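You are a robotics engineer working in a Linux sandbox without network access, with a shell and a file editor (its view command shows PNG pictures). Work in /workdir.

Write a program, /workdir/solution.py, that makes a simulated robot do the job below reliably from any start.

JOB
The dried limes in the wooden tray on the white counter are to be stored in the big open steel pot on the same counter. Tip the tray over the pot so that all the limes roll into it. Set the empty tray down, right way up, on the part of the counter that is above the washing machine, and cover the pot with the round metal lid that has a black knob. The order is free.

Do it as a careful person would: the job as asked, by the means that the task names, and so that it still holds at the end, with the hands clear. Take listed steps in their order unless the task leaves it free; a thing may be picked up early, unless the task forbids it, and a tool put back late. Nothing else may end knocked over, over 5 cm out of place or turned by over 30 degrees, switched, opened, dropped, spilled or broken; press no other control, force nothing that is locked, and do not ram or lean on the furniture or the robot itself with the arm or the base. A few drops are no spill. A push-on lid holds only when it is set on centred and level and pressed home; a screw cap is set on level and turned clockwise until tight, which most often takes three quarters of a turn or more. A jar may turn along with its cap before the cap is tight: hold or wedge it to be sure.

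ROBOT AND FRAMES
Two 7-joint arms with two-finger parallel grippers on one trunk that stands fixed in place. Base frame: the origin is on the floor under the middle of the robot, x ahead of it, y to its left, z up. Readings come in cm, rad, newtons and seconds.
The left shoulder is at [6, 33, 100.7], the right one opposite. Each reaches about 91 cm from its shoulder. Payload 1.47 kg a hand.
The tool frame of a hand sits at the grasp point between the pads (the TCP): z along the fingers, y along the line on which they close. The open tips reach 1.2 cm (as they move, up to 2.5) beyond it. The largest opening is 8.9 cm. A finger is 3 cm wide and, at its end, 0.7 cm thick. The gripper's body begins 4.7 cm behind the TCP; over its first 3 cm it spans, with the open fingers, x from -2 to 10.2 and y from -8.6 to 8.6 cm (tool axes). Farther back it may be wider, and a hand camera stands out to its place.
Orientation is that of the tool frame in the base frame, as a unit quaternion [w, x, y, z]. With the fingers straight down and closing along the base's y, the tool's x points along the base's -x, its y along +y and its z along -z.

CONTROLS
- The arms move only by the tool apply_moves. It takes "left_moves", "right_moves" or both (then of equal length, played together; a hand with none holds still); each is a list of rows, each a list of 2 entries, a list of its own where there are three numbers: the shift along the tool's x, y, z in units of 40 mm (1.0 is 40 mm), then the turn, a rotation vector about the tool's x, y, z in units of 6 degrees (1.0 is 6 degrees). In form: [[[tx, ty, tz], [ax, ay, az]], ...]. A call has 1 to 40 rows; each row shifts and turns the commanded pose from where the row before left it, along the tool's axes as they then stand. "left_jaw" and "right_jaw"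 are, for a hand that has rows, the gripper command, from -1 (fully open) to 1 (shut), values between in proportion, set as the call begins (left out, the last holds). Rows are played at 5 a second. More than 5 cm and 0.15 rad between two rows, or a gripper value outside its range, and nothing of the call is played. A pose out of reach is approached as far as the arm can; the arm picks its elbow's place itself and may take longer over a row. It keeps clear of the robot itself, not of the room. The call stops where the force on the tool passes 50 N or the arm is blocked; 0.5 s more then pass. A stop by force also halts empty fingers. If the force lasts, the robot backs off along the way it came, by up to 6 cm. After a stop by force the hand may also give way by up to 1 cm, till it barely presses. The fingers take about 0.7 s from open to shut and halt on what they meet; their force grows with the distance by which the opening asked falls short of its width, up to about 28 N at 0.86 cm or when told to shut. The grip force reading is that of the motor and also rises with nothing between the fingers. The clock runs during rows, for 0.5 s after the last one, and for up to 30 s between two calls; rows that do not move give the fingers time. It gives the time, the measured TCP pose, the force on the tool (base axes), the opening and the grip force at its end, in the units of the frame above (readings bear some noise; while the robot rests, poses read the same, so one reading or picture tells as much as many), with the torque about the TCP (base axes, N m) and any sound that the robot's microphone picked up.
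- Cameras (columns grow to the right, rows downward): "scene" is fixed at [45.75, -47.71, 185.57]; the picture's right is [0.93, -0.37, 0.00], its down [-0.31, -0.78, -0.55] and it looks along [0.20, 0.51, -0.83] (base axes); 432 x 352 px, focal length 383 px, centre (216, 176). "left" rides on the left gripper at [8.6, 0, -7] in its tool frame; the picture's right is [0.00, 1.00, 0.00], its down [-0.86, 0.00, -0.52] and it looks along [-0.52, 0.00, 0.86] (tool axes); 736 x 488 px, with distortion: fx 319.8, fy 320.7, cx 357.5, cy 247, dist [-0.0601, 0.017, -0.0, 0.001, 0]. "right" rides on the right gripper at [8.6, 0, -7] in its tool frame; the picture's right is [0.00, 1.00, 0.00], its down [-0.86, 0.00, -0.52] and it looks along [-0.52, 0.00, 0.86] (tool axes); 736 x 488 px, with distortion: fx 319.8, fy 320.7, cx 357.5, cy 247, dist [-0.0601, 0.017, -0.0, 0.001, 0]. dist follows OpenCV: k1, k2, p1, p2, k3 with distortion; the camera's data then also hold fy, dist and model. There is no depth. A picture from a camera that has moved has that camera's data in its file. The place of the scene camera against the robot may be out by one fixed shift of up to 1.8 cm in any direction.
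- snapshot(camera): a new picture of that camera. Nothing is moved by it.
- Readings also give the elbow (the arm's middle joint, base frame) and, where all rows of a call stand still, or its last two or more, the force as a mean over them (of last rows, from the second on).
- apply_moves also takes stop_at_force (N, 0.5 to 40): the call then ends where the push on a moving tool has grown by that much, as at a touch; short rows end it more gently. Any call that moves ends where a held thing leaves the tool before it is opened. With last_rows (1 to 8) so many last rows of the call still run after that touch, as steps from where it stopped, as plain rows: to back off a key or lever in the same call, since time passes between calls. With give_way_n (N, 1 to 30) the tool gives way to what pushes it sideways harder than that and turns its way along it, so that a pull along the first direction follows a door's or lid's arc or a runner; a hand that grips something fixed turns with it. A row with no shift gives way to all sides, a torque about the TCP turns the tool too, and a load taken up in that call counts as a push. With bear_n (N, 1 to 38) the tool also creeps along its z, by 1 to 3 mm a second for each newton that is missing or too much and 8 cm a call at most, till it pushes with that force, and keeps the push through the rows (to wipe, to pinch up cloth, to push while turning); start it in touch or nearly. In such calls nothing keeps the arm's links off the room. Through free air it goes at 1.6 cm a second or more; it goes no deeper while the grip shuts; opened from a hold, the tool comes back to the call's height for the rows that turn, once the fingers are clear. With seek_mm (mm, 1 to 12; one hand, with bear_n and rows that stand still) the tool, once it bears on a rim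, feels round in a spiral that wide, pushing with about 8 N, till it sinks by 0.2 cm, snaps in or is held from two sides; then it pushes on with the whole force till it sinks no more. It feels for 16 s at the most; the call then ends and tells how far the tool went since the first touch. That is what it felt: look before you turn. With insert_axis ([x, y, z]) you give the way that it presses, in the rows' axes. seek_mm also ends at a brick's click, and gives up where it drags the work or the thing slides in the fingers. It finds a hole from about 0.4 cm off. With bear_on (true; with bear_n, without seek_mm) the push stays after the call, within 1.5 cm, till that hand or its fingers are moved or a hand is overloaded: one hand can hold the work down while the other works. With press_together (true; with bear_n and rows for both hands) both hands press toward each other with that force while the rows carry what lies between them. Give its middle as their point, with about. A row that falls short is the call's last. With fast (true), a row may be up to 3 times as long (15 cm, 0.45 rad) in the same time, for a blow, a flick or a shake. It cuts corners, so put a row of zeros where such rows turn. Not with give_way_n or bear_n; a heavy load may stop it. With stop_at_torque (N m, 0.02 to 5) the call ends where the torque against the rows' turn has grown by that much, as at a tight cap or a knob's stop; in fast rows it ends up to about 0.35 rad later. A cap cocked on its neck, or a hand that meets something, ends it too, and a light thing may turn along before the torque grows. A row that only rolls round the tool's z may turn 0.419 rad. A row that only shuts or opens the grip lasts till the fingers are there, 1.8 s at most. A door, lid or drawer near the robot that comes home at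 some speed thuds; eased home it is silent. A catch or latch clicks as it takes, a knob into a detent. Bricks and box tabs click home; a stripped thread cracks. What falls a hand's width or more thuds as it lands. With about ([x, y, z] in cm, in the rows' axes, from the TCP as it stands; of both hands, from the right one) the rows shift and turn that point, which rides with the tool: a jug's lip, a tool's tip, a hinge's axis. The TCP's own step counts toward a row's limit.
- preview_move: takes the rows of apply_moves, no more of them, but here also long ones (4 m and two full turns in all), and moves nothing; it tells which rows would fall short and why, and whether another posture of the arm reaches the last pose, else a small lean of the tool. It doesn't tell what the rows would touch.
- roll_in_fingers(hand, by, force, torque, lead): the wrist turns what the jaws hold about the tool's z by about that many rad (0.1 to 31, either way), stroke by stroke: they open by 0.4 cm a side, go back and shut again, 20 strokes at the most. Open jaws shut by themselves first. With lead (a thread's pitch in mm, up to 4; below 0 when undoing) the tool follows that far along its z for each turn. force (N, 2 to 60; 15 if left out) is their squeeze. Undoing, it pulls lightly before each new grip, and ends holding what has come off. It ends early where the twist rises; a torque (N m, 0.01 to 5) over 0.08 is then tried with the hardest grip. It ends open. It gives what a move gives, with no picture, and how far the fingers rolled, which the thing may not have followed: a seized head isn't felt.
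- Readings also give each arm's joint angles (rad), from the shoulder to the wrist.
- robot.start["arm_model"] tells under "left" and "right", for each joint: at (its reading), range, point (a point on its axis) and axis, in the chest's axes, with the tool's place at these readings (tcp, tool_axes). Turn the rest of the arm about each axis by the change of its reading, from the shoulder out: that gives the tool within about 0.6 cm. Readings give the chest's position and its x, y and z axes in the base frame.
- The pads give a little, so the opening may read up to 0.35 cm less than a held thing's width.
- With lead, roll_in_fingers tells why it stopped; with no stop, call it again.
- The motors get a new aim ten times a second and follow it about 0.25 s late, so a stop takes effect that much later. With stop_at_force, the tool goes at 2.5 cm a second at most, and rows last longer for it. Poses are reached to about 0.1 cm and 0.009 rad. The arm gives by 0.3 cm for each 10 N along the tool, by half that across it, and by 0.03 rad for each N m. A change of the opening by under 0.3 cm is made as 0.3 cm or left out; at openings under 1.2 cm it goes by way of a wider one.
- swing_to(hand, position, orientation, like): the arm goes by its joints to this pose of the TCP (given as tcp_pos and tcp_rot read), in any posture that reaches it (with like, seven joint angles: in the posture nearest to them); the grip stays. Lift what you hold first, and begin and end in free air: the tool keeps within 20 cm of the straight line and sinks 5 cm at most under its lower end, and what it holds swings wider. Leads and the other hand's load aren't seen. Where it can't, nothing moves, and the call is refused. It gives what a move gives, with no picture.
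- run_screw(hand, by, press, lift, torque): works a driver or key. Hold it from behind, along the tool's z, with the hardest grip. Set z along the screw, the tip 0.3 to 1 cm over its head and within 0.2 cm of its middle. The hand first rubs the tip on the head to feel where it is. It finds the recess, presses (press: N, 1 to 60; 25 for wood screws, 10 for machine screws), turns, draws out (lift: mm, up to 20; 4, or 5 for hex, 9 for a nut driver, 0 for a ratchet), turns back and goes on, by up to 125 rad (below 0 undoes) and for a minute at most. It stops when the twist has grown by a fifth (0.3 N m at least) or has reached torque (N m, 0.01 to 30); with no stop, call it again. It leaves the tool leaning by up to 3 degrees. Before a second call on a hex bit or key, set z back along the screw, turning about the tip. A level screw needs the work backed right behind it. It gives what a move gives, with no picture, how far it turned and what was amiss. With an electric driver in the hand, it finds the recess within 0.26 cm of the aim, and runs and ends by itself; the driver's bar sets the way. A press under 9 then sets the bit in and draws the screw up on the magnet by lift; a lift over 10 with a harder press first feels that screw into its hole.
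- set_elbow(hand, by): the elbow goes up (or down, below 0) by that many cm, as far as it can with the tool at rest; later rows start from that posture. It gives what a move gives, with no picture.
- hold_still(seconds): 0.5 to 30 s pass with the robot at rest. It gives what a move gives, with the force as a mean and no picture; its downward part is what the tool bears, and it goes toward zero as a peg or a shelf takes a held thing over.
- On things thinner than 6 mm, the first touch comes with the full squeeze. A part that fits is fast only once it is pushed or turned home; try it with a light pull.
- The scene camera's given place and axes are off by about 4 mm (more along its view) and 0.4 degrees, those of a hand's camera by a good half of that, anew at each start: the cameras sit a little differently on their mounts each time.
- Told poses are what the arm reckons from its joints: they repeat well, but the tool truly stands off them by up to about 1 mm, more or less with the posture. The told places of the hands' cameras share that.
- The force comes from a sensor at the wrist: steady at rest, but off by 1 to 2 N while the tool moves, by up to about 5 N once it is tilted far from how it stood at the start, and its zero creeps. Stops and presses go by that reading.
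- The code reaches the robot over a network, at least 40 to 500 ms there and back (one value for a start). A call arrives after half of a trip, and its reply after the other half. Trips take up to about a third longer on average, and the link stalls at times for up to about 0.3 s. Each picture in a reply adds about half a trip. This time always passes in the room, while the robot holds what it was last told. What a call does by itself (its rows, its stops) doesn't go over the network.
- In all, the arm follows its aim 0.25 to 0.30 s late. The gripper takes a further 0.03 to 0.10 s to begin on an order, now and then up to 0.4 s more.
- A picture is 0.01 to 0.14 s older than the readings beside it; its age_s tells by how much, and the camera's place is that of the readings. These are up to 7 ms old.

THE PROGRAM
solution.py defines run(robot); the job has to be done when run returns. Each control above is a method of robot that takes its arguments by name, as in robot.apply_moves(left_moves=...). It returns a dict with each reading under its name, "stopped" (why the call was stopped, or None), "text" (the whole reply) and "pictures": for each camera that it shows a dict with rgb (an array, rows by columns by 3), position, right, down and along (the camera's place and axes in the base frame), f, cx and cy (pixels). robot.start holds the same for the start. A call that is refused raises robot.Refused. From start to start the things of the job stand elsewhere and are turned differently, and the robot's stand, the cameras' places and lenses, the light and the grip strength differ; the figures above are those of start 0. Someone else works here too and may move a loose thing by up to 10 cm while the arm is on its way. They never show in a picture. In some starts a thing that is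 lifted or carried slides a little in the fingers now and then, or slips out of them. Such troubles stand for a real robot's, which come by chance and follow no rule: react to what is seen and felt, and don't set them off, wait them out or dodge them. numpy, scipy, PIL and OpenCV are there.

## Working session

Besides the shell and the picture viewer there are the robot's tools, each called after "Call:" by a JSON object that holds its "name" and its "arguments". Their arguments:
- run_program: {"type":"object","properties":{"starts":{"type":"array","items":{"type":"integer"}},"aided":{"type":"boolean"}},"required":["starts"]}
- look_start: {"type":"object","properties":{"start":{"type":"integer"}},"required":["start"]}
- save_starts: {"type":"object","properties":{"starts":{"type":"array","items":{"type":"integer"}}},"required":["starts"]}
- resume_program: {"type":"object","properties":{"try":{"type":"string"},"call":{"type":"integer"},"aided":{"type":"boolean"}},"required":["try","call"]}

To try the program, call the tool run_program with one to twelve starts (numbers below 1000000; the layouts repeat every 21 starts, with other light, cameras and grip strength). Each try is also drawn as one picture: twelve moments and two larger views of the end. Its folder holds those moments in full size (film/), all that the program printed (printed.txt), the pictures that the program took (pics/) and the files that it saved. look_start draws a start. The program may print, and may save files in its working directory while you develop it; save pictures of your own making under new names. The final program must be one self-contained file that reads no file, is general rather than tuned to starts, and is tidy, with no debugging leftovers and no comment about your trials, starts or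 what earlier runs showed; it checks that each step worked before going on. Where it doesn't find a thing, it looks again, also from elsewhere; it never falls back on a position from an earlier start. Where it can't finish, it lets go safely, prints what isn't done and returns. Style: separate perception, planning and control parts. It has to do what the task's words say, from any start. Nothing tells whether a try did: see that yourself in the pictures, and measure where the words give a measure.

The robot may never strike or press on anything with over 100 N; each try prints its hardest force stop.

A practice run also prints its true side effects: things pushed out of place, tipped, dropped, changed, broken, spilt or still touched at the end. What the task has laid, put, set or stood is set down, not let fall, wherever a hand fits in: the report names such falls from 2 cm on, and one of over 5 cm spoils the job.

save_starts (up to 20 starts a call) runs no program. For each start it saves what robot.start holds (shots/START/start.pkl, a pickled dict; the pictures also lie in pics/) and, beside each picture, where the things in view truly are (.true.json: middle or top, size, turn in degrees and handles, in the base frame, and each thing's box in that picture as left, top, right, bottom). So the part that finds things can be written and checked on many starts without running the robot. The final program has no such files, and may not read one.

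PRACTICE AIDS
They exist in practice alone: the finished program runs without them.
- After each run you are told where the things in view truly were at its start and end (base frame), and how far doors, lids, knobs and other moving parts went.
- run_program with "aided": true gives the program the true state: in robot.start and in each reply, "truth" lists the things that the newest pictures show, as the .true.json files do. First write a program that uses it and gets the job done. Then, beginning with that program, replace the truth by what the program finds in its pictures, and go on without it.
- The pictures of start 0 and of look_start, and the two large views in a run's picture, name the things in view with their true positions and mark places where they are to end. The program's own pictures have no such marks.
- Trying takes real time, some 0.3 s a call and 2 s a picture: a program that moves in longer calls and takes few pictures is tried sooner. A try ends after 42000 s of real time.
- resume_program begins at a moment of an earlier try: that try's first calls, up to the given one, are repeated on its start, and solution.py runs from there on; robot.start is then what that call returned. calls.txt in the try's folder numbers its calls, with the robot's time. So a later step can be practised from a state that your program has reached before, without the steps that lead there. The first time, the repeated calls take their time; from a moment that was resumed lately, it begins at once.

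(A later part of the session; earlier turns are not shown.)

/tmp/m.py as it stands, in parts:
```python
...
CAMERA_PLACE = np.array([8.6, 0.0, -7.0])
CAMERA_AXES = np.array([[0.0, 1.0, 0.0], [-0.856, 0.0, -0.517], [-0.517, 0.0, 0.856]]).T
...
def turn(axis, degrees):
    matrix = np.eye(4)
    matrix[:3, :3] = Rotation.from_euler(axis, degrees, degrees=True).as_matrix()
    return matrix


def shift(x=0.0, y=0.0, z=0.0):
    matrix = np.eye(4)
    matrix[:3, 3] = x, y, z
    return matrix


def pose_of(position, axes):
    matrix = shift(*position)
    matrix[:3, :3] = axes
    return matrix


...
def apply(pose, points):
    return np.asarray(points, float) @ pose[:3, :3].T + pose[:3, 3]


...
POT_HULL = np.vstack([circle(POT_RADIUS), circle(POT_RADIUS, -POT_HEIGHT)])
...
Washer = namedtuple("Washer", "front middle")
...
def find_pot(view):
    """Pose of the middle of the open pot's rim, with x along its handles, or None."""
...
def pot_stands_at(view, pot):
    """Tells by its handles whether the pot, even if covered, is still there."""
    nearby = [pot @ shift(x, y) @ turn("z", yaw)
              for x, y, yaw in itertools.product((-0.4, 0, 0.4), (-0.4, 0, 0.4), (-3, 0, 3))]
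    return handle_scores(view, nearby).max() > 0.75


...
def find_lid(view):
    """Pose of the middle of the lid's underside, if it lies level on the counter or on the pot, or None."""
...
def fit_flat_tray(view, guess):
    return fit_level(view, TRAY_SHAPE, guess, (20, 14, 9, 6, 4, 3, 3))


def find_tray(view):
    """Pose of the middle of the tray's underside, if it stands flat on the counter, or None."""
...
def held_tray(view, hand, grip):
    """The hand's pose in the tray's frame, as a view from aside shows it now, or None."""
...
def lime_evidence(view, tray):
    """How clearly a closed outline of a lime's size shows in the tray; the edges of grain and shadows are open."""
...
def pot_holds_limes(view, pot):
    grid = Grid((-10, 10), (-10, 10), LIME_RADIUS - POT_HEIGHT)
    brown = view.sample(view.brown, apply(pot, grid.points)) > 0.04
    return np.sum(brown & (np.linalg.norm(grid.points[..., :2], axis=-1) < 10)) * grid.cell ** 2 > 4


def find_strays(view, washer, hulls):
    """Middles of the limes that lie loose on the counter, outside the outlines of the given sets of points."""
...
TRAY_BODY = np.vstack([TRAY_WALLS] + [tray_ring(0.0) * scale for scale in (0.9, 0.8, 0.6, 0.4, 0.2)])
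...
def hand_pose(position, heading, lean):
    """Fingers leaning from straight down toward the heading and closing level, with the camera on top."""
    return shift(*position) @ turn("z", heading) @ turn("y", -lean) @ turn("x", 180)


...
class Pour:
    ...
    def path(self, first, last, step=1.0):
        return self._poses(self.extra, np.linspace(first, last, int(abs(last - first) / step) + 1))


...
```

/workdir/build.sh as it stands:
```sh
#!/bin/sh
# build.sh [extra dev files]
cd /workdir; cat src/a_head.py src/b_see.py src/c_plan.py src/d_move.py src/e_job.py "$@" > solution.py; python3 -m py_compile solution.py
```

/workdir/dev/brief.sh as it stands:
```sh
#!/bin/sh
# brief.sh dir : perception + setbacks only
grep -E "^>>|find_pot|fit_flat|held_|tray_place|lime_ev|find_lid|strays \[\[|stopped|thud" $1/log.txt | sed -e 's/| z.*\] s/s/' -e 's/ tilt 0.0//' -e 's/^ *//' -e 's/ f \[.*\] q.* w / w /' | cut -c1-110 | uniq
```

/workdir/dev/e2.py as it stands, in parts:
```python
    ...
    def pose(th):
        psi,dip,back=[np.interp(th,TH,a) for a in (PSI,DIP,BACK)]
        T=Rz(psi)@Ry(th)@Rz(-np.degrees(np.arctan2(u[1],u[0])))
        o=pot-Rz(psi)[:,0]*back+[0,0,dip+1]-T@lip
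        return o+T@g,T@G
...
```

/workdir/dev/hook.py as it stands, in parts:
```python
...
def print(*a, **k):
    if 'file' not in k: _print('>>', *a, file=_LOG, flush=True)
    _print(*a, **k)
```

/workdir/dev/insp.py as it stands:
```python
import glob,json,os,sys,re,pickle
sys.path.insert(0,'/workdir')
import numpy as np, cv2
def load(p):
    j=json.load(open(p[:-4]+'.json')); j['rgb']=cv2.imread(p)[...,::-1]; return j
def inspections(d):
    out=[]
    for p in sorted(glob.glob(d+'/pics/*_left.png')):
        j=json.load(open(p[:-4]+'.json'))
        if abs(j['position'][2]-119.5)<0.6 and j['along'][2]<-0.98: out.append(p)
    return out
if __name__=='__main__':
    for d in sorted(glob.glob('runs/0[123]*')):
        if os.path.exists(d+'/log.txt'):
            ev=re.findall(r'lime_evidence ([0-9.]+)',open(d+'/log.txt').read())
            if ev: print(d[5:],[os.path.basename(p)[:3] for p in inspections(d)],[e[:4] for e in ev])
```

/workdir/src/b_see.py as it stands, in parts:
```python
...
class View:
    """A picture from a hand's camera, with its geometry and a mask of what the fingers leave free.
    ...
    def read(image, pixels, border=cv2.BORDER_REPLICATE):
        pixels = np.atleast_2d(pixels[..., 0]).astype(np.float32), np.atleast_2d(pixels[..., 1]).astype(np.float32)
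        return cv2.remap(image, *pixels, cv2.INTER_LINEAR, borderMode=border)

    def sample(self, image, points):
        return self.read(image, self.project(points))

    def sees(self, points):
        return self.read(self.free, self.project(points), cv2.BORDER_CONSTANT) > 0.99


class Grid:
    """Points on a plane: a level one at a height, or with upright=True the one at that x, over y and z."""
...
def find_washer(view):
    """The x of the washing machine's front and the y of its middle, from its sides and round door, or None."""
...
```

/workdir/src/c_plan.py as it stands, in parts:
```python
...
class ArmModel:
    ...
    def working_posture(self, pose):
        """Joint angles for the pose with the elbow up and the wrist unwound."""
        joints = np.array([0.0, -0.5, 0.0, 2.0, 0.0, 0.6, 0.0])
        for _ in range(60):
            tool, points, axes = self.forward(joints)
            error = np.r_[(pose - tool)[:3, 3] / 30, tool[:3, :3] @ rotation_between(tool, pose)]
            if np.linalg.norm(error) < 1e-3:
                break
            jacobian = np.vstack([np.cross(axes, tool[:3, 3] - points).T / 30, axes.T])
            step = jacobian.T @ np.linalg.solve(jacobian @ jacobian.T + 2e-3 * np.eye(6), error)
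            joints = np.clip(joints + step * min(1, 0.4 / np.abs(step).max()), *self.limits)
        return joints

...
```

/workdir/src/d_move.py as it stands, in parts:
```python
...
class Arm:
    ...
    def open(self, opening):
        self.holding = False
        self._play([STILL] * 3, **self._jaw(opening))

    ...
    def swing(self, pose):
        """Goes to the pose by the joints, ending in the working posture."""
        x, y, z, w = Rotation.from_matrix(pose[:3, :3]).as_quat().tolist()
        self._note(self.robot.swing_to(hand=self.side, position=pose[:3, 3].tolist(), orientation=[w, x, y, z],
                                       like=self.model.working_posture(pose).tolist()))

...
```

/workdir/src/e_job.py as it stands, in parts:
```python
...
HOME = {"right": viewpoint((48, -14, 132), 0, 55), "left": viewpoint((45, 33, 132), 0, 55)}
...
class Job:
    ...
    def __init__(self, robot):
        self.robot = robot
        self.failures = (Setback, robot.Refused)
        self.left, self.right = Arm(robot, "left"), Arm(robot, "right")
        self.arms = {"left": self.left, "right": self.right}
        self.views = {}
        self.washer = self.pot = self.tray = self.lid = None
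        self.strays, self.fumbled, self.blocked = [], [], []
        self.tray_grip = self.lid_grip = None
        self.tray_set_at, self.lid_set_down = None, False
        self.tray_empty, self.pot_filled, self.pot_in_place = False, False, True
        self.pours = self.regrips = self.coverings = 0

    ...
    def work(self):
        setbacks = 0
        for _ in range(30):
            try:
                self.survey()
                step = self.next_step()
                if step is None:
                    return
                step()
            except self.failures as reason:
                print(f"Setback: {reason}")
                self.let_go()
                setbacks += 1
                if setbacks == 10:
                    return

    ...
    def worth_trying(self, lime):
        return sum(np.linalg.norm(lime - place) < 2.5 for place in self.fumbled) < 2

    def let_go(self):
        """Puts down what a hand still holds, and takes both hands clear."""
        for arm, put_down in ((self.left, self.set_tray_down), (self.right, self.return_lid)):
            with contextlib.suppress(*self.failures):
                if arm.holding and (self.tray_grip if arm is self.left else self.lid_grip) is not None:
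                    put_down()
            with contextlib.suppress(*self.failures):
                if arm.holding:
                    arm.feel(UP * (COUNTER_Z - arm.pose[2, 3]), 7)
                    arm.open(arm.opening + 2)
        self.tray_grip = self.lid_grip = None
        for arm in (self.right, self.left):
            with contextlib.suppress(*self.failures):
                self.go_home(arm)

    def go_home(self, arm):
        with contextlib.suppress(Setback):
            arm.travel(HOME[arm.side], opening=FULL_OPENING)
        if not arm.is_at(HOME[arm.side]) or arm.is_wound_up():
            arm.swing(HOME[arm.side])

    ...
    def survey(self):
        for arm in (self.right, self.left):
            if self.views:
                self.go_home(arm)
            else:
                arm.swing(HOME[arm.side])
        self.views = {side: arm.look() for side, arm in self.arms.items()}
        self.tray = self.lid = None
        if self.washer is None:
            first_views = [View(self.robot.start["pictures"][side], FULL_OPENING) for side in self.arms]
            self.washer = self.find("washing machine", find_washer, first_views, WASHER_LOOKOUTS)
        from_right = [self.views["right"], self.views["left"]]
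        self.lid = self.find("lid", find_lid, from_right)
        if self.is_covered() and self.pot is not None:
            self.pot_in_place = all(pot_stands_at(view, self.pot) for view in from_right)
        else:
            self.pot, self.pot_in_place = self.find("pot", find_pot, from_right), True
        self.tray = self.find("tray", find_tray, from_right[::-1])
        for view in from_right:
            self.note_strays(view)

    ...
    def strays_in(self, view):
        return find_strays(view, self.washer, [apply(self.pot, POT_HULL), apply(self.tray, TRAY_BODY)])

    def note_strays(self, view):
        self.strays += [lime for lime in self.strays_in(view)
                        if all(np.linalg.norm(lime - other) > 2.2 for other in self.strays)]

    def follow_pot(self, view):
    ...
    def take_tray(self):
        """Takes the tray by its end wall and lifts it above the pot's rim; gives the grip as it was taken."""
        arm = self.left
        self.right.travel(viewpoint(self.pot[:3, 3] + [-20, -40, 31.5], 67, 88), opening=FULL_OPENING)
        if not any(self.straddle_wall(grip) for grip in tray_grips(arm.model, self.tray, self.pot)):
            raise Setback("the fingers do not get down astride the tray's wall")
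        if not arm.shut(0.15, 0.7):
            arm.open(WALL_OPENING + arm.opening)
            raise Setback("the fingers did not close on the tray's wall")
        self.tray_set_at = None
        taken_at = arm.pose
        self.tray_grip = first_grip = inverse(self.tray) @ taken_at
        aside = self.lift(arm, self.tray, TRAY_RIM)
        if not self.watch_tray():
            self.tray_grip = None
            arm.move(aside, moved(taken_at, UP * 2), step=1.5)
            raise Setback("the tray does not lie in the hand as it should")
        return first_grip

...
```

```bash
cd /workdir; python3 - <<'E'
p='src/e_job.py'; s=open(p).read()
s=s.replace('''        self.strays, self.fumbled, self.blocked = [], [], []
''','''        self.strays, self.stains, self.fumbled, self.blocked = [], [], [], []
''')
s=s.replace('''        self.tray_empty, self.pot_filled, self.pot_in_place = False, False, True
''','''        self.tray_taken, self.tray_empty, self.pot_filled, self.pot_in_place = False, False, False, True
''')
s=s.replace('for _ in range(30):','for _ in range(60):')
s=s.replace('''        return sum(np.linalg.norm(lime - place) < 2.5 for place in self.fumbled) < 2
''','''        return len(self.fumbled) < 30 and sum(np.linalg.norm(lime - place) < 2.5 for place in self.fumbled) < 2
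''')
s=s.replace('''        for arm in (self.right, self.left):
            with contextlib.suppress(*self.failures):
                self.go_home(arm)
''','''        for arm in self.homing_order():
            with contextlib.suppress(*self.failures):
                self.go_home(arm)

    def homing_order(self):
        """The hand that has gone farther toward the other's side makes way first."""
        middle = (HOME["left"][1, 3] + HOME["right"][1, 3]) / 2
        hands_are_to_the_right = (self.left.pose[1, 3] + self.right.pose[1, 3]) / 2 < middle
        return (self.left, self.right) if hands_are_to_the_right else (self.right, self.left)
''')
s=s.replace('''        for arm in (self.right, self.left):
            if self.views:
                self.go_home(arm)
            else:
                arm.swing(HOME[arm.side])
''','''        if self.views:
            for arm in self.homing_order():
                self.go_home(arm)
        else:
            for arm in (self.right, self.left):
                arm.swing(HOME[arm.side])
''')
s=s.replace('''        self.strays += [lime for lime in self.strays_in(view)
                        if all(np.linalg.norm(lime - other) > 2.2 for other in self.strays)]
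''','''        """Takes note of loose limes; spots that were there before the tray was first taken are not limes."""
        for spot in self.strays_in(view):
            if all(np.linalg.norm(spot - known) > 2.2 for known in self.strays + self.stains):
                (self.strays if self.tray_taken else self.stains).append(spot)
''')
s=s.replace('''        self.tray_set_at = None
        taken_at''','''        self.tray_taken, self.tray_set_at = True, None
        taken_at''')
open(p,'w').write(s)
E
./build.sh dev/hook.py; ls shots | tr '\n' ' '
```

```text
0 1 10 11 12 13 14 15 16 17 18 19 2 3 4 5 6 7 8 9 
```

Call:
{"name": "save_starts", "arguments": {"starts": [1000,1001,1002,1003,1004,1005,1006,1007,1008,1009,1010,1011,1012,1013,1014,1015,1016,1017,1018,1019]}}

```text
shots/1000: start.pkl, pics/000_scene.true.json, pics/000_right.true.json, pics/000_left.true.json
shots/1001: start.pkl, pics/000_scene.true.json, pics/000_right.true.json, pics/000_left.true.json
shots/1002: start.pkl, pics/000_scene.true.json, pics/000_right.true.json, pics/000_left.true.json
shots/1003: start.pkl, pics/000_scene.true.json, pics/000_right.true.json, pics/000_left.true.json
shots/1004: start.pkl, pics/000_scene.true.json, pics/000_right.true.json, pics/000_left.true.json
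shots/1005: start.pkl, pics/000_scene.true.json, pics/000_right.true.json, pics/000_left.true.json
shots/1006: start.pkl, pics/000_scene.true.json, pics/000_right.true.json, pics/000_left.true.json
shots/1007: start.pkl, pics/000_scene.true.json, pics/000_right.true.json, pics/000_left.true.json
shots/1008: start.pkl, pics/000_scene.true.json, pics/000_right.true.json, pics/000_left.true.json
shots/1009: start.pkl, pics/000_scene.true.json, pics/000_right.true.json, pics/000_left.true.json
shots/1010: start.pkl, pics/000_scene.true.json, pics/000_right.true.json, pics/000_left.true.json
shots/1011: start.pkl, pics/000_scene.true.json, pics/000_right.true.json, pics/000_left.true.json
shots/1012: start.pkl, pics/000_scene.true.json, pics/000_right.true.json, pics/000_left.true.json
shots/1013: start.pkl, pics/000_scene.true.json, pics/000_right.true.json, pics/000_left.true.json
shots/1014: start.pkl, pics/000_scene.true.json, pics/000_right.true.json, pics/000_left.true.json
shots/1015: start.pkl, pics/000_scene.true.json, pics/000_right.true.json, pics/000_left.true.json
shots/1016: start.pkl, pics/000_scene.true.json, pics/000_right.true.json, pics/000_left.true.json
shots/1017: start.pkl, pics/000_scene.true.json, pics/000_right.true.json, pics/000_left.true.json
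shots/1018: start.pkl, pics/000_scene.true.json, pics/000_right.true.json, pics/000_left.true.json
shots/1019: start.pkl, pics/000_scene.true.json, pics/000_right.true.json, pics/000_left.true.json
```

Call:
{"name": "save_starts", "arguments": {"starts": [1020,1021,1022,1023,1024,1025,1026,1027,1028,1029,1030,1031,1032,1033,1034,1035,1036,1037,1038,1039]}}

```text
shots/1020: start.pkl, pics/000_scene.true.json, pics/000_right.true.json, pics/000_left.true.json
shots/1021: start.pkl, pics/000_scene.true.json, pics/000_right.true.json, pics/000_left.true.json
shots/1022: start.pkl, pics/000_scene.true.json, pics/000_right.true.json, pics/000_left.true.json
shots/1023: start.pkl, pics/000_scene.true.json, pics/000_right.true.json, pics/000_left.true.json
shots/1024: start.pkl, pics/000_scene.true.json, pics/000_right.true.json, pics/000_left.true.json
shots/1025: start.pkl, pics/000_scene.true.json, pics/000_right.true.json, pics/000_left.true.json
shots/1026: start.pkl, pics/000_scene.true.json, pics/000_right.true.json, pics/000_left.true.json
shots/1027: start.pkl, pics/000_scene.true.json, pics/000_right.true.json, pics/000_left.true.json
shots/1028: start.pkl, pics/000_scene.true.json, pics/000_right.true.json, pics/000_left.true.json
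shots/1029: start.pkl, pics/000_scene.true.json, pics/000_right.true.json, pics/000_left.true.json
shots/1030: start.pkl, pics/000_scene.true.json, pics/000_right.true.json, pics/000_left.true.json
shots/1031: start.pkl, pics/000_scene.true.json, pics/000_right.true.json, pics/000_left.true.json
shots/1032: start.pkl, pics/000_scene.true.json, pics/000_right.true.json, pics/000_left.true.json
shots/1033: start.pkl, pics/000_scene.true.json, pics/000_right.true.json, pics/000_left.true.json
shots/1034: start.pkl, pics/000_scene.true.json, pics/000_right.true.json, pics/000_left.true.json
shots/1035: start.pkl, pics/000_scene.true.json, pics/000_right.true.json, pics/000_left.true.json
shots/1036: start.pkl, pics/000_scene.true.json, pics/000_right.true.json, pics/000_left.true.json
shots/1037: start.pkl, pics/000_scene.true.json, pics/000_right.true.json, pics/000_left.true.json
shots/1038: start.pkl, pics/000_scene.true.json, pics/000_right.true.json, pics/000_left.true.json
shots/1039: start.pkl, pics/000_scene.true.json, pics/000_right.true.json, pics/000_left.true.json
```

Call:
{"name": "save_starts", "arguments": {"starts": [1040,1041,1042,1043,1044,1045,1046,1047,1048,1049,1050,1051,1052,1053,1054,1055,1056,1057,1058,1059]}}

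```text
shots/1040: start.pkl, pics/000_scene.true.json, pics/000_right.true.json, pics/000_left.true.json
shots/1041: start.pkl, pics/000_scene.true.json, pics/000_right.true.json, pics/000_left.true.json
shots/1042: start.pkl, pics/000_scene.true.json, pics/000_right.true.json, pics/000_left.true.json
shots/1043: start.pkl, pics/000_scene.true.json, pics/000_right.true.json, pics/000_left.true.json
shots/1044: start.pkl, pics/000_scene.true.json, pics/000_right.true.json, pics/000_left.true.json
shots/1045: start.pkl, pics/000_scene.true.json, pics/000_right.true.json, pics/000_left.true.json
shots/1046: start.pkl, pics/000_scene.true.json, pics/000_right.true.json, pics/000_left.true.json
shots/1047: start.pkl, pics/000_scene.true.json, pics/000_right.true.json, pics/000_left.true.json
shots/1048: start.pkl, pics/000_scene.true.json, pics/000_right.true.json, pics/000_left.true.json
shots/1049: start.pkl, pics/000_scene.true.json, pics/000_right.true.json, pics/000_left.true.json
shots/1050: start.pkl, pics/000_scene.true.json, pics/000_right.true.json, pics/000_left.true.json
shots/1051: start.pkl, pics/000_scene.true.json, pics/000_right.true.json, pics/000_left.true.json
shots/1052: start.pkl, pics/000_scene.true.json, pics/000_right.true.json, pics/000_left.true.json
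shots/1053: start.pkl, pics/000_scene.true.json, pics/000_right.true.json, pics/000_left.true.json
shots/1054: start.pkl, pics/000_scene.true.json, pics/000_right.true.json, pics/000_left.true.json
shots/1055: start.pkl, pics/000_scene.true.json, pics/000_right.true.json, pics/000_left.true.json
shots/1056: start.pkl, pics/000_scene.true.json, pics/000_right.true.json, pics/000_left.true.json
shots/1057: start.pkl, pics/000_scene.true.json, pics/000_right.true.json, pics/000_left.true.json
shots/1058: start.pkl, pics/000_scene.true.json, pics/000_right.true.json, pics/000_left.true.json
shots/1059: start.pkl, pics/000_scene.true.json, pics/000_right.true.json, pics/000_left.true.json
```

Call:
{"name": "save_starts", "arguments": {"starts": [1060,1061,1062,1063,1064,1065,1066,1067,1068,1069,1070,1071,1072,1073,1074,1075,1076,1077,1078,1079]}}

```text
shots/1060: start.pkl, pics/000_scene.true.json, pics/000_right.true.json, pics/000_left.true.json
shots/1061: start.pkl, pics/000_scene.true.json, pics/000_right.true.json, pics/000_left.true.json
shots/1062: start.pkl, pics/000_scene.true.json, pics/000_right.true.json, pics/000_left.true.json
shots/1063: start.pkl, pics/000_scene.true.json, pics/000_right.true.json, pics/000_left.true.json
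shots/1064: start.pkl, pics/000_scene.true.json, pics/000_right.true.json, pics/000_left.true.json
shots/1065: start.pkl, pics/000_scene.true.json, pics/000_right.true.json, pics/000_left.true.json
shots/1066: start.pkl, pics/000_scene.true.json, pics/000_right.true.json, pics/000_left.true.json
shots/1067: start.pkl, pics/000_scene.true.json, pics/000_right.true.json, pics/000_left.true.json
shots/1068: start.pkl, pics/000_scene.true.json, pics/000_right.true.json, pics/000_left.true.json
shots/1069: start.pkl, pics/000_scene.true.json, pics/000_right.true.json, pics/000_left.true.json
shots/1070: start.pkl, pics/000_scene.true.json, pics/000_right.true.json, pics/000_left.true.json
shots/1071: start.pkl, pics/000_scene.true.json, pics/000_right.true.json, pics/000_left.true.json
shots/1072: start.pkl, pics/000_scene.true.json, pics/000_right.true.json, pics/000_left.true.json
shots/1073: start.pkl, pics/000_scene.true.json, pics/000_right.true.json, pics/000_left.true.json
shots/1074: start.pkl, pics/000_scene.true.json, pics/000_right.true.json, pics/000_left.true.json
shots/1075: start.pkl, pics/000_scene.true.json, pics/000_right.true.json, pics/000_left.true.json
shots/1076: start.pkl, pics/000_scene.true.json, pics/000_right.true.json, pics/000_left.true.json
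shots/1077: start.pkl, pics/000_scene.true.json, pics/000_right.true.json, pics/000_left.true.json
shots/1078: start.pkl, pics/000_scene.true.json, pics/000_right.true.json, pics/000_left.true.json
shots/1079: start.pkl, pics/000_scene.true.json, pics/000_right.true.json, pics/000_left.true.json
```

Call:
{"name": "save_starts", "arguments": {"starts": [1080,1081,1082,1083,1084,1085,1086,1087,1088,1089,1090,1091,1092,1093,1094,1095,1096,1097,1098,1099]}}

```text
shots/1080: start.pkl, pics/000_scene.true.json, pics/000_right.true.json, pics/000_left.true.json
shots/1081: start.pkl, pics/000_scene.true.json, pics/000_right.true.json, pics/000_left.true.json
shots/1082: start.pkl, pics/000_scene.true.json, pics/000_right.true.json, pics/000_left.true.json
shots/1083: start.pkl, pics/000_scene.true.json, pics/000_right.true.json, pics/000_left.true.json
shots/1084: start.pkl, pics/000_scene.true.json, pics/000_right.true.json, pics/000_left.true.json
shots/1085: start.pkl, pics/000_scene.true.json, pics/000_right.true.json, pics/000_left.true.json
shots/1086: start.pkl, pics/000_scene.true.json, pics/000_right.true.json, pics/000_left.true.json
shots/1087: start.pkl, pics/000_scene.true.json, pics/000_right.true.json, pics/000_left.true.json
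shots/1088: start.pkl, pics/000_scene.true.json, pics/000_right.true.json, pics/000_left.true.json
shots/1089: start.pkl, pics/000_scene.true.json, pics/000_right.true.json, pics/000_left.true.json
shots/1090: start.pkl, pics/000_scene.true.json, pics/000_right.true.json, pics/000_left.true.json
shots/1091: start.pkl, pics/000_scene.true.json, pics/000_right.true.json, pics/000_left.true.json
shots/1092: start.pkl, pics/000_scene.true.json, pics/000_right.true.json, pics/000_left.true.json
shots/1093: start.pkl, pics/000_scene.true.json, pics/000_right.true.json, pics/000_left.true.json
shots/1094: start.pkl, pics/000_scene.true.json, pics/000_right.true.json, pics/000_left.true.json
shots/1095: start.pkl, pics/000_scene.true.json, pics/000_right.true.json, pics/000_left.true.json
shots/1096: start.pkl, pics/000_scene.true.json, pics/000_right.true.json, pics/000_left.true.json
shots/1097: start.pkl, pics/000_scene.true.json, pics/000_right.true.json, pics/000_left.true.json
shots/1098: start.pkl, pics/000_scene.true.json, pics/000_right.true.json, pics/000_left.true.json
shots/1099: start.pkl, pics/000_scene.true.json, pics/000_right.true.json, pics/000_left.true.json
```

```bash
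cd /workdir; cat src/a_head.py src/b_see.py src/c_plan.py > /tmp/m.py; cat > dev/extremes.py <<'E'
import sys,glob,pickle; sys.path[:0]=['/tmp','/workdir/dev']
import m,numpy as np,cv2
from multiprocessing import Pool
cv2.setNumThreads(1)
def f(d):
    s=pickle.load(open(d+'/start.pkl','rb')); out=[]
    W=[]
    for side in('left','right'):
        j=s['pictures'][side]; v=m.View(j,8.87); w=v.white; rgb=np.asarray(j['rgb'],np.float32); g=rgb.mean(2)
        P=m.Grid((60,100),(-40,40),87.5,cell=1.).points; c=v.sample(rgb,P)[v.sees(P)]
        clip=(c.max(1)>252).mean(); lev=np.percentile(c.mean(1),75)
        noise=np.median(np.abs(g-cv2.GaussianBlur(g,(0,0),1.5)))/lev*100
        gb=cv2.GaussianBlur(np.log(g+10),(0,0),0.7); sharp=np.percentile(np.hypot(*np.gradient(gb)),99.5)
        out.append((int(d.split('/')[1]),side,np.log(w[0]/w[1]),np.log(w[2]/w[1]),lev,clip,noise,sharp,m.find_washer(v)))
    return out
R=sum(Pool().map(f,sorted(glob.glob('shots/1[0-9][0-9][0-9]'))),[])
for k,n in enumerate('r/g b/g level clip noise sharp'.split(),2):
    S=sorted(R,key=lambda r:r[k]); g=lambda L:' '.join(f'{r[0]}{r[1][0]}:{r[k]:.2f}' for r in L)
    print(n,'| low',g(S[:3]),'| med %.2f'%S[len(S)//2][k],'| high',g(S[-3:]))
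import collections
print(collections.Counter((r[1][0],)+(tuple(np.round(r[-1]).astype(int).tolist()) if r[-1] else (None,)) for r in R))
E
python3 dev/extremes.py
```

```text
r/g | low 1004l:-0.10 1016r:-0.08 1026l:-0.08 | med -0.01 | high 1025r:0.06 1073l:0.08 1046l:0.08
b/g | low 1001r:-0.06 1041r:-0.06 1044l:-0.05 | med 0.02 | high 1099l:0.07 1094l:0.08 1010r:0.08
level | low 1045r:139.17 1085l:145.53 1083l:148.29 | med 194.31 | high 1084l:240.41 1029l:253.71 1027r:254.01
clip | low 1000r:0.00 1001l:0.00 1001r:0.00 | med 0.00 | high 1084l:0.22 1029l:0.38 1027r:0.39
noise | low 1096r:0.38 1070r:0.39 1003r:0.40 | med 0.63 | high 1051l:1.11 1068l:1.12 1045r:1.28
sharp | low 1014r:0.32 1006r:0.33 1075r:0.33 | med 0.42 | high 1033l:0.53 1029l:0.53 1011l:0.54
Counter({('r', 52, 4): 17, ('r', 57, 4): 16, ('r', 53, 4): 11, ('l', 53, 5): 11, ('l', 52, 5): 10, ('l', 53, -1): 9, ('r', 58, 4): 9, ('l', 53, 4): 7, ('r', 53, 9): 7, ('l', 58, 4): 7, ('l', 58, 5): 7, ('l', 53, 10): 6, ('r', 52, -1): 6, ('r', 53, -1): 5, ('l', 58, 6): 5, ('r', 53, 0): 4, ('l', 52, 0): 4, ('r', 54, 9): 4, ('l', 54, 4): 4, ('l', 57, 5): 4, ('l', 52, 6): 4, ('r', 52, 5): 4, ('r', 50, 6): 3, ('l', 53, 0): 3, ('l', 57, 6): 2, ('r', 52, 0): 2, ('r', 53, 8): 2, ('r', 57, 5): 2, ('l', 52, 11): 2, ('r', 54, -1): 2, ('l', 52, 9): 2, ('r', 54, 4): 2, ('l', 59, 4): 2, ('r', 54, 3): 1, ('l', 52, 10): 1, ('l', 54, -2): 1, ('l', 54, -1): 1, ('l', 59, 5): 1, ('l', 53, -3): 1, ('l', 59, 3): 1, ('l', 54, 3): 1, ('l', 52, 4): 1, ('r', 54, 6): 1, ('l', 53, 9): 1, ('r', 54, 8): 1, ('r', 58, 5): 1, ('l', 53, 11): 1, ('l', 54, 9): 1})
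```

```bash
cd /workdir; cat > dev/stress.py <<'E'
import sys,glob,re; sys.path[:0]=['/tmp','/workdir/dev']
from m import *
from insp import load
from multiprocessing import Pool
import collections
cv2.setNumThreads(1)
DEG={'none':{},'warm':dict(g=(1.25,1,.85)),'cold':dict(g=(.8,1,1.25)),'green':dict(g=(.85,1.05,.85)),'magenta':dict(g=(1.15,.92,1.15)),'dark':dict(g=.45,n=3),'bright':dict(g=1.5),'vbright':dict(g=1.9),'blur':dict(b=1.6),'vblur':dict(b=2.4),'grain':dict(n=12),'pale':dict(s=.6),'vivid':dict(s=1.5),'flat':dict(gam=.65)}
def degrade(j,g=1,n=0,b=0,s=1,gam=1):
    x=j['rgb'].astype(np.float32)
    if b: x=cv2.GaussianBlur(x,(0,0),b)
    x=x.mean(2,keepdims=True)+(x-x.mean(2,keepdims=True))*s
    x=255*(np.clip(x,0,255)/255)**gam*np.array(g)+np.random.default_rng(0).normal(0,1,x.shape)*n
    return {**j,'rgb':np.clip(x,0,255).astype(np.uint8)}
def hand(j):
    A=np.array([j['right'],j['down'],j['along']]).T@CAMERA_AXES.T; A=Rotation.from_matrix(A).as_matrix()
    return pose_of(np.array(j['position'])-A@CAMERA_PLACE,A)
def f(a):
    d,name=a; Ls,Rs=[[degrade(load(p),**DEG[name]) for p in sorted(glob.glob(f'{d}/pics/*_{s}.png'))] for s in('left','right')]
    wl,wr=View(Ls[1],8.87).white,View(Rs[1],8.87).white
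    L=lambda i,o=8.87:View(Ls[i],o,wl); R=lambda i,o=8.87:View(Rs[i],o,wr)
    log=open(d+'/log.txt').read(); g=lambda pat,k=0:np.array(eval(re.findall(pat,log)[k]))
    out={}
    def chk(k,p,ref,tol=1.0): out[k]=p is not None and np.linalg.norm(p[:3,3]-ref)<tol
    pot=shift(*g(r'find_pot (\[.*?\])')); lid=g(r'find_lid (\[.*?\])'); tray=g(r'fit_flat_tray (\[.*?\])'); tray2=g(r'fit_flat_tray (\[.*?\])',-1)
    W=Washer(pot[0,3]-24,pot[1,3]); w=find_washer(View(Ls[0],8.87)) or find_washer(View(Rs[0],8.87)); out['washer']=w is not None and abs(w.middle-W.middle)<3 and abs(w.front-W.front)<3.5
    r1,l1=R(1),L(1); chk('pot',find_pot(r1),pot[:3,3]); chk('lid',find_lid(r1),lid); chk('tray',find_tray(l1),tray)
    chk('straddle',fit_flat_tray(L(2,2.2),shift(*tray)),tray)
    tcp=g(r'apply l 1[23] t [0-9.]+ (\[.*?\])'); grip=hand_pose((-0.5,13.25,3.3),0,25)
    chk('held_tray',held_tray(R(2),pose_of(tcp,grip[:3,:3]),grip),g(r'held_tray (\[.*?\])'))
    T2=shift(*tray2)@turn('z',90); l3=L(3); t=fit_flat_tray(l3,T2); chk('inspect',t,tray2); out['empty']=t is None or lime_evidence(l3,t)<0.29
    out['limes']=pot_holds_limes(R(6),pot); chk('lid_close',find_lid(R(7)),lid)
    chk('lid_on',find_lid(R(-1)),pot[:3,3]); out['pot_stands']=pot_stands_at(R(-1),pot) and pot_stands_at(L(-1),pot); chk('tray_end',find_tray(L(-1)),tray2)
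    H=lambda T:[apply(pot,POT_HULL),apply(T,TRAY_BODY)]
    out['strays']=not any(find_strays(v,W,H(T)) for v,T in((r1,shift(*tray)),(l1,shift(*tray)),(l3,T2),(R(6),T2),(R(-1),T2),(L(-1),T2)))
    return name,[k for k,v in out.items() if not v]
D=[d for d in sorted(glob.glob('runs/036_*')+glob.glob('runs/032_*')) if 'Setback' not in open(d+'/log.txt').read()][::2]
res=collections.defaultdict(collections.Counter)
for n,bad in Pool().map(f,[(d,n) for n in (sys.argv[1:] or DEG) for d in D]): res[n].update(bad)
print(len(D),'runs')
for n in res: print(n,dict(res[n]))
E
nproc; time python3 dev/stress.py
```

```text
2
11 runs
none {}
warm {}
cold {}
green {}
magenta {}
dark {}
bright {}
vbright {}
blur {}
vblur {}
grain {}
pale {}
vivid {}
flat {}
real	1m56.501s
user	3m36.908s
sys	0m5.268s
```

```bash
cd /workdir; sed -i "s/'flat':dict(gam=.65)}/'flat':dict(gam=.65),'xblur':dict(b=5),'xgrain':dict(n=35),'xpale':dict(s=.2)}/" dev/stress.py; python3 dev/stress.py xblur xgrain xpale
```

```text
11 runs
xblur {'lid': 1, 'lid_close': 2, 'lid_on': 9, 'pot_stands': 11, 'pot': 1}
xgrain {'tray': 11, 'empty': 11, 'tray_end': 11, 'inspect': 6, 'straddle': 1}
xpale {'tray': 11, 'straddle': 11, 'held_tray': 11, 'limes': 11, 'tray_end': 11}
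```

Call:
{"name": "run_program", "arguments": {"starts": [60,1027,1029,1045,1014,1004]}}

```text
start 60: the program ran to its end; ended at 176 s after 87 calls; force stops 0; side effects: none; picture: runs/043_start60/film.png
truly, at the start (base frame, cm): dried lime tray middle [71.0, 33.0, 89.5], turned 0.0 degrees; festive pot middle [77.0, 5.0, 94.0], turned 0.0 degrees; dried lime middle [78.0, 41.8, 89.0], turned 179.0 degrees; dried lime middle [69.0, 41.3, 88.8], turned 74.0 degrees; dried lime middle [63.6, 43.0, 89.1], turned -167.0 degrees; dried lime middle [73.8, 36.8, 89.1], turned 144.0 degrees; dried lime middle [69.6, 36.4, 88.8], turned -17.0 degrees; dried lime middle [64.3, 38.9, 88.8], turned 133.0 degrees; dried lime middle [78.0, 32.5, 89.3], turned 171.0 degrees; dried lime middle [73.8, 33.3, 89.1], turned -108.0 degrees; dried lime middle [69.0, 33.1, 89.3], turned -174.0 degrees; dried lime middle [63.7, 32.1, 88.9], turned 157.0 degrees; dried lime middle [77.7, 28.2, 89.3], turned -6.0 degrees; dried lime middle [72.1, 28.4, 88.9], turned -91.0 degrees; dried lime middle [69.6, 28.4, 88.8], turned -140.0 degrees; dried lime middle [64.2, 29.2, 88.9], turned -179.0 degrees
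truly, at the end (base frame, cm): dried lime tray middle [73.7, 29.9, 89.5], turned 90.0 degrees; festive pot middle [77.0, 5.0, 94.0], turned 0.0 degrees; counter above the washer top [79.0, 13.0, 87.5], turned 0.0 degrees; festive pot lid middle [76.9, 5.4, 102.9], turned -167.0 degrees; washer power button middle [53.5, -18.5, 78.5], slid to -0.0 (shut 0.0, open 0.3)
truly, parts that move: washer power button slides from 0 (shut) to 3 (open) mm: -0 at the start, -0 to -0 on the way, -0 at the end
Setback: the right hand did not get where it was sent (stopped in row 13 (right hand): the held thing left the tool; the commanded pose is now the measured one)
Done.

start 1027: the program ran to its end; ended at 122 s after 55 calls; force stops 0; side effects: none; picture: runs/043_start1027/film.png
truly, at the start (base frame, cm): dried lime tray middle [71.0, 33.0, 89.5], turned 0.0 degrees; festive pot middle [77.0, 5.0, 94.0], turned 0.0 degrees; dried lime middle [78.0, 41.8, 89.0], turned 179.0 degrees; dried lime middle [69.0, 41.3, 88.8], turned 74.0 degrees; dried lime middle [63.6, 43.0, 89.1], turned -167.0 degrees; dried lime middle [73.8, 36.8, 89.1], turned 144.0 degrees; dried lime middle [69.6, 36.4, 88.8], turned -17.0 degrees; dried lime middle [64.3, 38.9, 88.8], turned 133.0 degrees; dried lime middle [78.0, 32.5, 89.3], turned 171.0 degrees; dried lime middle [73.8, 33.3, 89.1], turned -108.0 degrees; dried lime middle [69.0, 33.1, 89.3], turned -174.0 degrees; dried lime middle [63.7, 32.1, 88.9], turned 157.0 degrees; dried lime middle [77.7, 28.2, 89.3], turned -6.0 degrees; dried lime middle [72.1, 28.4, 88.9], turned -91.0 degrees; dried lime middle [69.6, 28.4, 88.8], turned -140.0 degrees; dried lime middle [64.2, 29.2, 88.9], turned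 -179.0 degrees
truly, at the end (base frame, cm): dried lime tray middle [72.7, 30.0, 89.5], turned 90.0 degrees; festive pot middle [77.0, 5.0, 94.0], turned 0.0 degrees; festive pot lid middle [76.8, 5.0, 102.9], turned 8.0 degrees; boiler reset button middle [81.2, -5.4, 146.4], slid to -0.0 (shut 0.0, open 0.3); washer power button middle [53.5, -18.5, 78.5], slid to -0.0 (shut 0.0, open 0.3); boiler radiator heat knob middle [80.2, -6.1, 150.6], turned to 90.0 degrees (shut 0.0, open 180.0)
truly, parts that move: boiler reset button slides from 0 (shut) to 3 (open) mm: -0 at the start, -0 to -0 on the way, -0 at the end; washer power button slides from 0 (shut) to 3 (open) mm: -0 at the start, -0 to -0 on the way, -0 at the end; boiler radiator heat knob turns from 0 (shut) to 180 (open) degrees: 90 at the start, 90 to 90 on the way, 90 at the end
Done.

start 1029: the program ran to its end; ended at 119 s after 55 calls; force stops 0; side effects: none; picture: runs/043_start1029/film.png
truly, at the start (base frame, cm): dried lime tray middle [76.0, 33.0, 89.5], turned 0.0 degrees; festive pot middle [82.0, 5.0, 94.0], turned 0.0 degrees; dried lime middle [83.0, 41.8, 89.0], turned 179.0 degrees; dried lime middle [74.0, 41.3, 88.8], turned 74.0 degrees; dried lime middle [68.6, 43.0, 89.1], turned -167.0 degrees; dried lime middle [78.8, 36.8, 89.1], turned 144.0 degrees; dried lime middle [74.6, 36.4, 88.8], turned -17.0 degrees; dried lime middle [69.3, 38.9, 88.8], turned 133.0 degrees; dried lime middle [83.0, 32.5, 89.3], turned 171.0 degrees; dried lime middle [78.8, 33.3, 89.1], turned -108.0 degrees; dried lime middle [74.0, 33.1, 89.3], turned -174.0 degrees; dried lime middle [68.7, 32.1, 88.9], turned 157.0 degrees; dried lime middle [82.7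, 28.2, 89.3], turned -6.0 degrees; dried lime middle [77.1, 28.4, 88.9], turned -91.0 degrees; dried lime middle [74.6, 28.4, 88.8], turned -140.0 degrees; dried lime middle [69.2, 29.2, 88.9], turned -179.0 degrees
truly, at the end (base frame, cm): dried lime tray middle [78.7, 30.4, 89.5], turned 90.0 degrees; festive pot middle [82.0, 5.0, 94.0], turned 0.0 degrees; counter above the washer top [84.0, 13.0, 87.5], turned 0.0 degrees; festive pot lid middle [81.9, 5.1, 102.9], turned -168.0 degrees; washer power button middle [58.5, -18.5, 78.5], slid to -0.0 (shut 0.0, open 0.3)
truly, parts that move: washer power button slides from 0 (shut) to 3 (open) mm: -0 at the start, -0 to -0 on the way, -0 at the end
Done.

start 1045: the program ran to its end; ended at 168 s after 83 calls; force stops 0; side effects: none; picture: runs/043_start1045/film.png
truly, at the start (base frame, cm): dried lime tray middle [71.0, 38.0, 89.5], turned 0.0 degrees; festive pot middle [77.0, 10.0, 94.0], turned 0.0 degrees; dried lime middle [78.0, 46.8, 89.0], turned 179.0 degrees; dried lime middle [69.0, 46.3, 88.8], turned 74.0 degrees; dried lime middle [63.6, 48.0, 89.1], turned -167.0 degrees; dried lime middle [73.8, 41.8, 89.1], turned 144.0 degrees; dried lime middle [69.6, 41.4, 88.8], turned -17.0 degrees; dried lime middle [64.3, 43.9, 88.8], turned 133.0 degrees; dried lime middle [78.0, 37.5, 89.3], turned 171.0 degrees; dried lime middle [73.8, 38.3, 89.1], turned -108.0 degrees; dried lime middle [69.0, 38.1, 89.3], turned -174.0 degrees; dried lime middle [63.7, 37.1, 88.9], turned 157.0 degrees; dried lime middle [77.7, 33.2, 89.3], turned -6.0 degrees; dried lime middle [72.1, 33.4, 88.9], turned -91.0 degrees; dried lime middle [69.6, 33.4, 88.8], turned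 -140.0 degrees; dried lime middle [64.2, 34.2, 88.9], turned -179.0 degrees
truly, at the end (base frame, cm): dried lime tray middle [72.7, 35.4, 89.5], turned 90.0 degrees; festive pot middle [77.0, 10.0, 94.0], turned 0.0 degrees; festive pot lid middle [77.0, 10.0, 102.9], turned -156.0 degrees; washer power button middle [53.5, -13.5, 78.5], slid to -0.0 (shut 0.0, open 0.3); boiler reset button middle [81.2, -0.4, 146.4], slid to -0.0 (shut 0.0, open 0.3)
truly, parts that move: washer power button slides from 0 (shut) to 3 (open) mm: -0 at the start, -0 to -0 on the way, -0 at the end; boiler reset button slides from 0 (shut) to 3 (open) mm: -0 at the start, -0 to -0 on the way, -0 at the end
Setback: the tray is no longer where it was seen
Done.

start 1014: the program ran to its end; ended at 139 s after 55 calls; force stops 0; side effects: none; picture: runs/043_start1014/film.png
truly, at the start (base frame, cm): dried lime tray middle [71.0, 38.0, 89.5], turned 0.0 degrees; festive pot middle [77.0, 10.0, 94.0], turned 0.0 degrees; dried lime middle [78.0, 46.8, 89.0], turned 179.0 degrees; dried lime middle [69.0, 46.3, 88.8], turned 74.0 degrees; dried lime middle [63.6, 48.0, 89.1], turned -167.0 degrees; dried lime middle [73.8, 41.8, 89.1], turned 144.0 degrees; dried lime middle [69.6, 41.4, 88.8], turned -17.0 degrees; dried lime middle [64.3, 43.9, 88.8], turned 133.0 degrees; dried lime middle [78.0, 37.5, 89.3], turned 171.0 degrees; dried lime middle [73.8, 38.3, 89.1], turned -108.0 degrees; dried lime middle [69.0, 38.1, 89.3], turned -174.0 degrees; dried lime middle [63.7, 37.1, 88.9], turned 157.0 degrees; dried lime middle [77.7, 33.2, 89.3], turned -6.0 degrees; dried lime middle [72.1, 33.4, 88.9], turned -91.0 degrees; dried lime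 middle [69.6, 33.4, 88.8], turned -140.0 degrees; dried lime middle [64.2, 34.2, 88.9], turned -179.0 degrees
truly, at the end (base frame, cm): dried lime tray middle [73.7, 35.7, 89.5], turned 90.0 degrees; festive pot middle [77.0, 10.0, 94.0], turned 0.0 degrees; counter above the washer top [79.0, 18.0, 87.5], turned 0.0 degrees; festive pot lid middle [77.0, 10.2, 102.9], turned -165.0 degrees; washer power button middle [53.5, -13.5, 78.5], slid to -0.0 (shut 0.0, open 0.3)
truly, parts that move: washer power button slides from 0 (shut) to 3 (open) mm: -0 at the start, -0 to -0 on the way, -0 at the end
Done.

start 1004: the program ran to its end; ended at 116 s after 55 calls; force stops 0; side effects: none; picture: runs/043_start1004/film.png
truly, at the start (base frame, cm): dried lime tray middle [76.0, 33.0, 89.5], turned 0.0 degrees; festive pot middle [82.0, 5.0, 94.0], turned 0.0 degrees; dried lime middle [83.0, 41.8, 89.0], turned 179.0 degrees; dried lime middle [74.0, 41.3, 88.8], turned 74.0 degrees; dried lime middle [68.6, 43.0, 89.1], turned -167.0 degrees; dried lime middle [78.8, 36.8, 89.1], turned 144.0 degrees; dried lime middle [74.6, 36.4, 88.8], turned -17.0 degrees; dried lime middle [69.3, 38.9, 88.8], turned 133.0 degrees; dried lime middle [83.0, 32.5, 89.3], turned 171.0 degrees; dried lime middle [78.8, 33.3, 89.1], turned -108.0 degrees; dried lime middle [74.0, 33.1, 89.3], turned -174.0 degrees; dried lime middle [68.7, 32.1, 88.9], turned 157.0 degrees; dried lime middle [82.7, 28.2, 89.3], turned -6.0 degrees; dried lime middle [77.1, 28.4, 88.9], turned -91.0 degrees; dried lime middle [74.6, 28.4, 88.8], turned -140.0 degrees; dried lime middle [69.2, 29.2, 88.9], turned -179.0 degrees
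truly, at the end (base frame, cm): dried lime tray middle [78.7, 30.7, 89.5], turned 89.0 degrees; festive pot middle [82.0, 5.0, 94.0], turned 0.0 degrees; counter above the washer top [84.0, 13.0, 87.5], turned 0.0 degrees; festive pot lid middle [82.0, 4.7, 102.9], turned -164.0 degrees; washer power button middle [58.5, -18.5, 78.5], slid to -0.0 (shut 0.0, open 0.3)
truly, parts that move: washer power button slides from 0 (shut) to 3 (open) mm: -0 at the start, -0 to -0 on the way, -0 at the end
Done.
```

```bash
cd /workdir && dev/brief.sh runs/043_start60 | tail -70
```

```text
find_lid [68.14, -16.31, 87.5] yaw 0.0 s0.97 v1.00
find_pot [77.28, 5.26, 100.5] yaw 0.0 s0.94 v1.00
fit_flat_tray [70.76, 32.83, 87.5] yaw -0.1 s0.99 v1.00
fit_flat_tray [71.01, 32.89, 87.5] yaw 0.1 s1.00 v0.57
find_pot [77.0, 5.45, 100.5] yaw 3.0 s1.00 v1.00
held_tray [-0.25, 13.24, 3.3] yaw -0.0 tilt 154.5 s0.94 v1.00
find_pot [76.94, 5.31, 100.5] yaw 3.0 s0.97 v1.00
tray_place [73.5, 30.5, 87.5] yaw 90.0 
find_pot [76.97, 5.36, 100.5] yaw 3.0 s1.00 v1.00
held_tray [-0.25, 13.24, 3.84] yaw -0.0 tilt 154.4 s0.81 v1.00
tray_place [73.5, 30.5, 87.5] yaw 90.0 
24 apply l 11 stop_at_force=6.00 t 71.3 [60.36, 30.26, 90.99] w 0.32 stopped in row 10 (left hand): the force 
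fit_flat_tray [73.74, 29.76, 87.5] yaw 90.2 s0.99 v0.98
lime_evidence 0.1405856 
find_lid [68.22, -16.31, 87.5] yaw 0.0 s0.91 v1.00
find_pot [77.35, 5.27, 100.5] yaw 0.0 s0.97 v1.00
fit_flat_tray [73.5, 29.77, 87.5] yaw 90.0 s0.99 v1.00
find_pot [77.04, 5.28, 100.5] yaw 0.0 s0.93 v0.94
find_lid [67.91, -16.46, 87.5] yaw 0.0 s0.98 v0.73
45 apply r 13 t 109.9 [66.53, -18.3, 108.96] w 0.21 stopped in row 13 (right hand): the held thing left the to
>> Setback: the right hand did not get where it was sent (stopped in row 13 (right hand): the held thing left 
find_lid [67.18, -18.67, 87.5] yaw 0.0 s0.96 v1.00
find_pot [77.32, 5.28, 100.5] yaw 0.0 s0.94 v1.00
fit_flat_tray [73.49, 29.78, 87.5] yaw 90.0 s0.99 v1.00
find_pot [77.06, 5.29, 100.5] yaw 0.0 s0.94 v0.93
find_lid [66.94, -18.81, 87.5] yaw 0.0 s0.97 v0.75
find_pot [77.13, 4.58, 100.5] yaw -3.0 s0.97 v1.00
held_lid [-0.36, 0.61, 6.95] yaw -0.1 tilt 127.6 s0.57 v0.62
65 apply r 14 stop_at_force=8.00 t 142.9 [76.23, 5.79, 106.81] w 3.69 stopped in row 11 (right hand): the forc
find_lid [76.95, 6.07, 100.5] yaw 0.0 s0.86 v1.00
fit_flat_tray [73.49, 29.77, 87.5] yaw 90.0 s0.99 v1.00
find_lid [76.7, 6.18, 100.5] yaw 0.0 s0.74 v0.75
held_lid [-0.35, 0.08, 6.26] yaw 0.0 tilt 126.4 s0.89 v0.60
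82 apply r 14 stop_at_force=8.00 t 169.3 [76.68, 5.25, 106.21] w 3.76 stopped in row 13 (right hand): the forc
find_lid [77.31, 5.63, 100.5] yaw 0.0 s0.93 v1.00
fit_flat_tray [73.49, 29.77, 87.5] yaw 90.0 s0.98 v1.00
>> Done.
```

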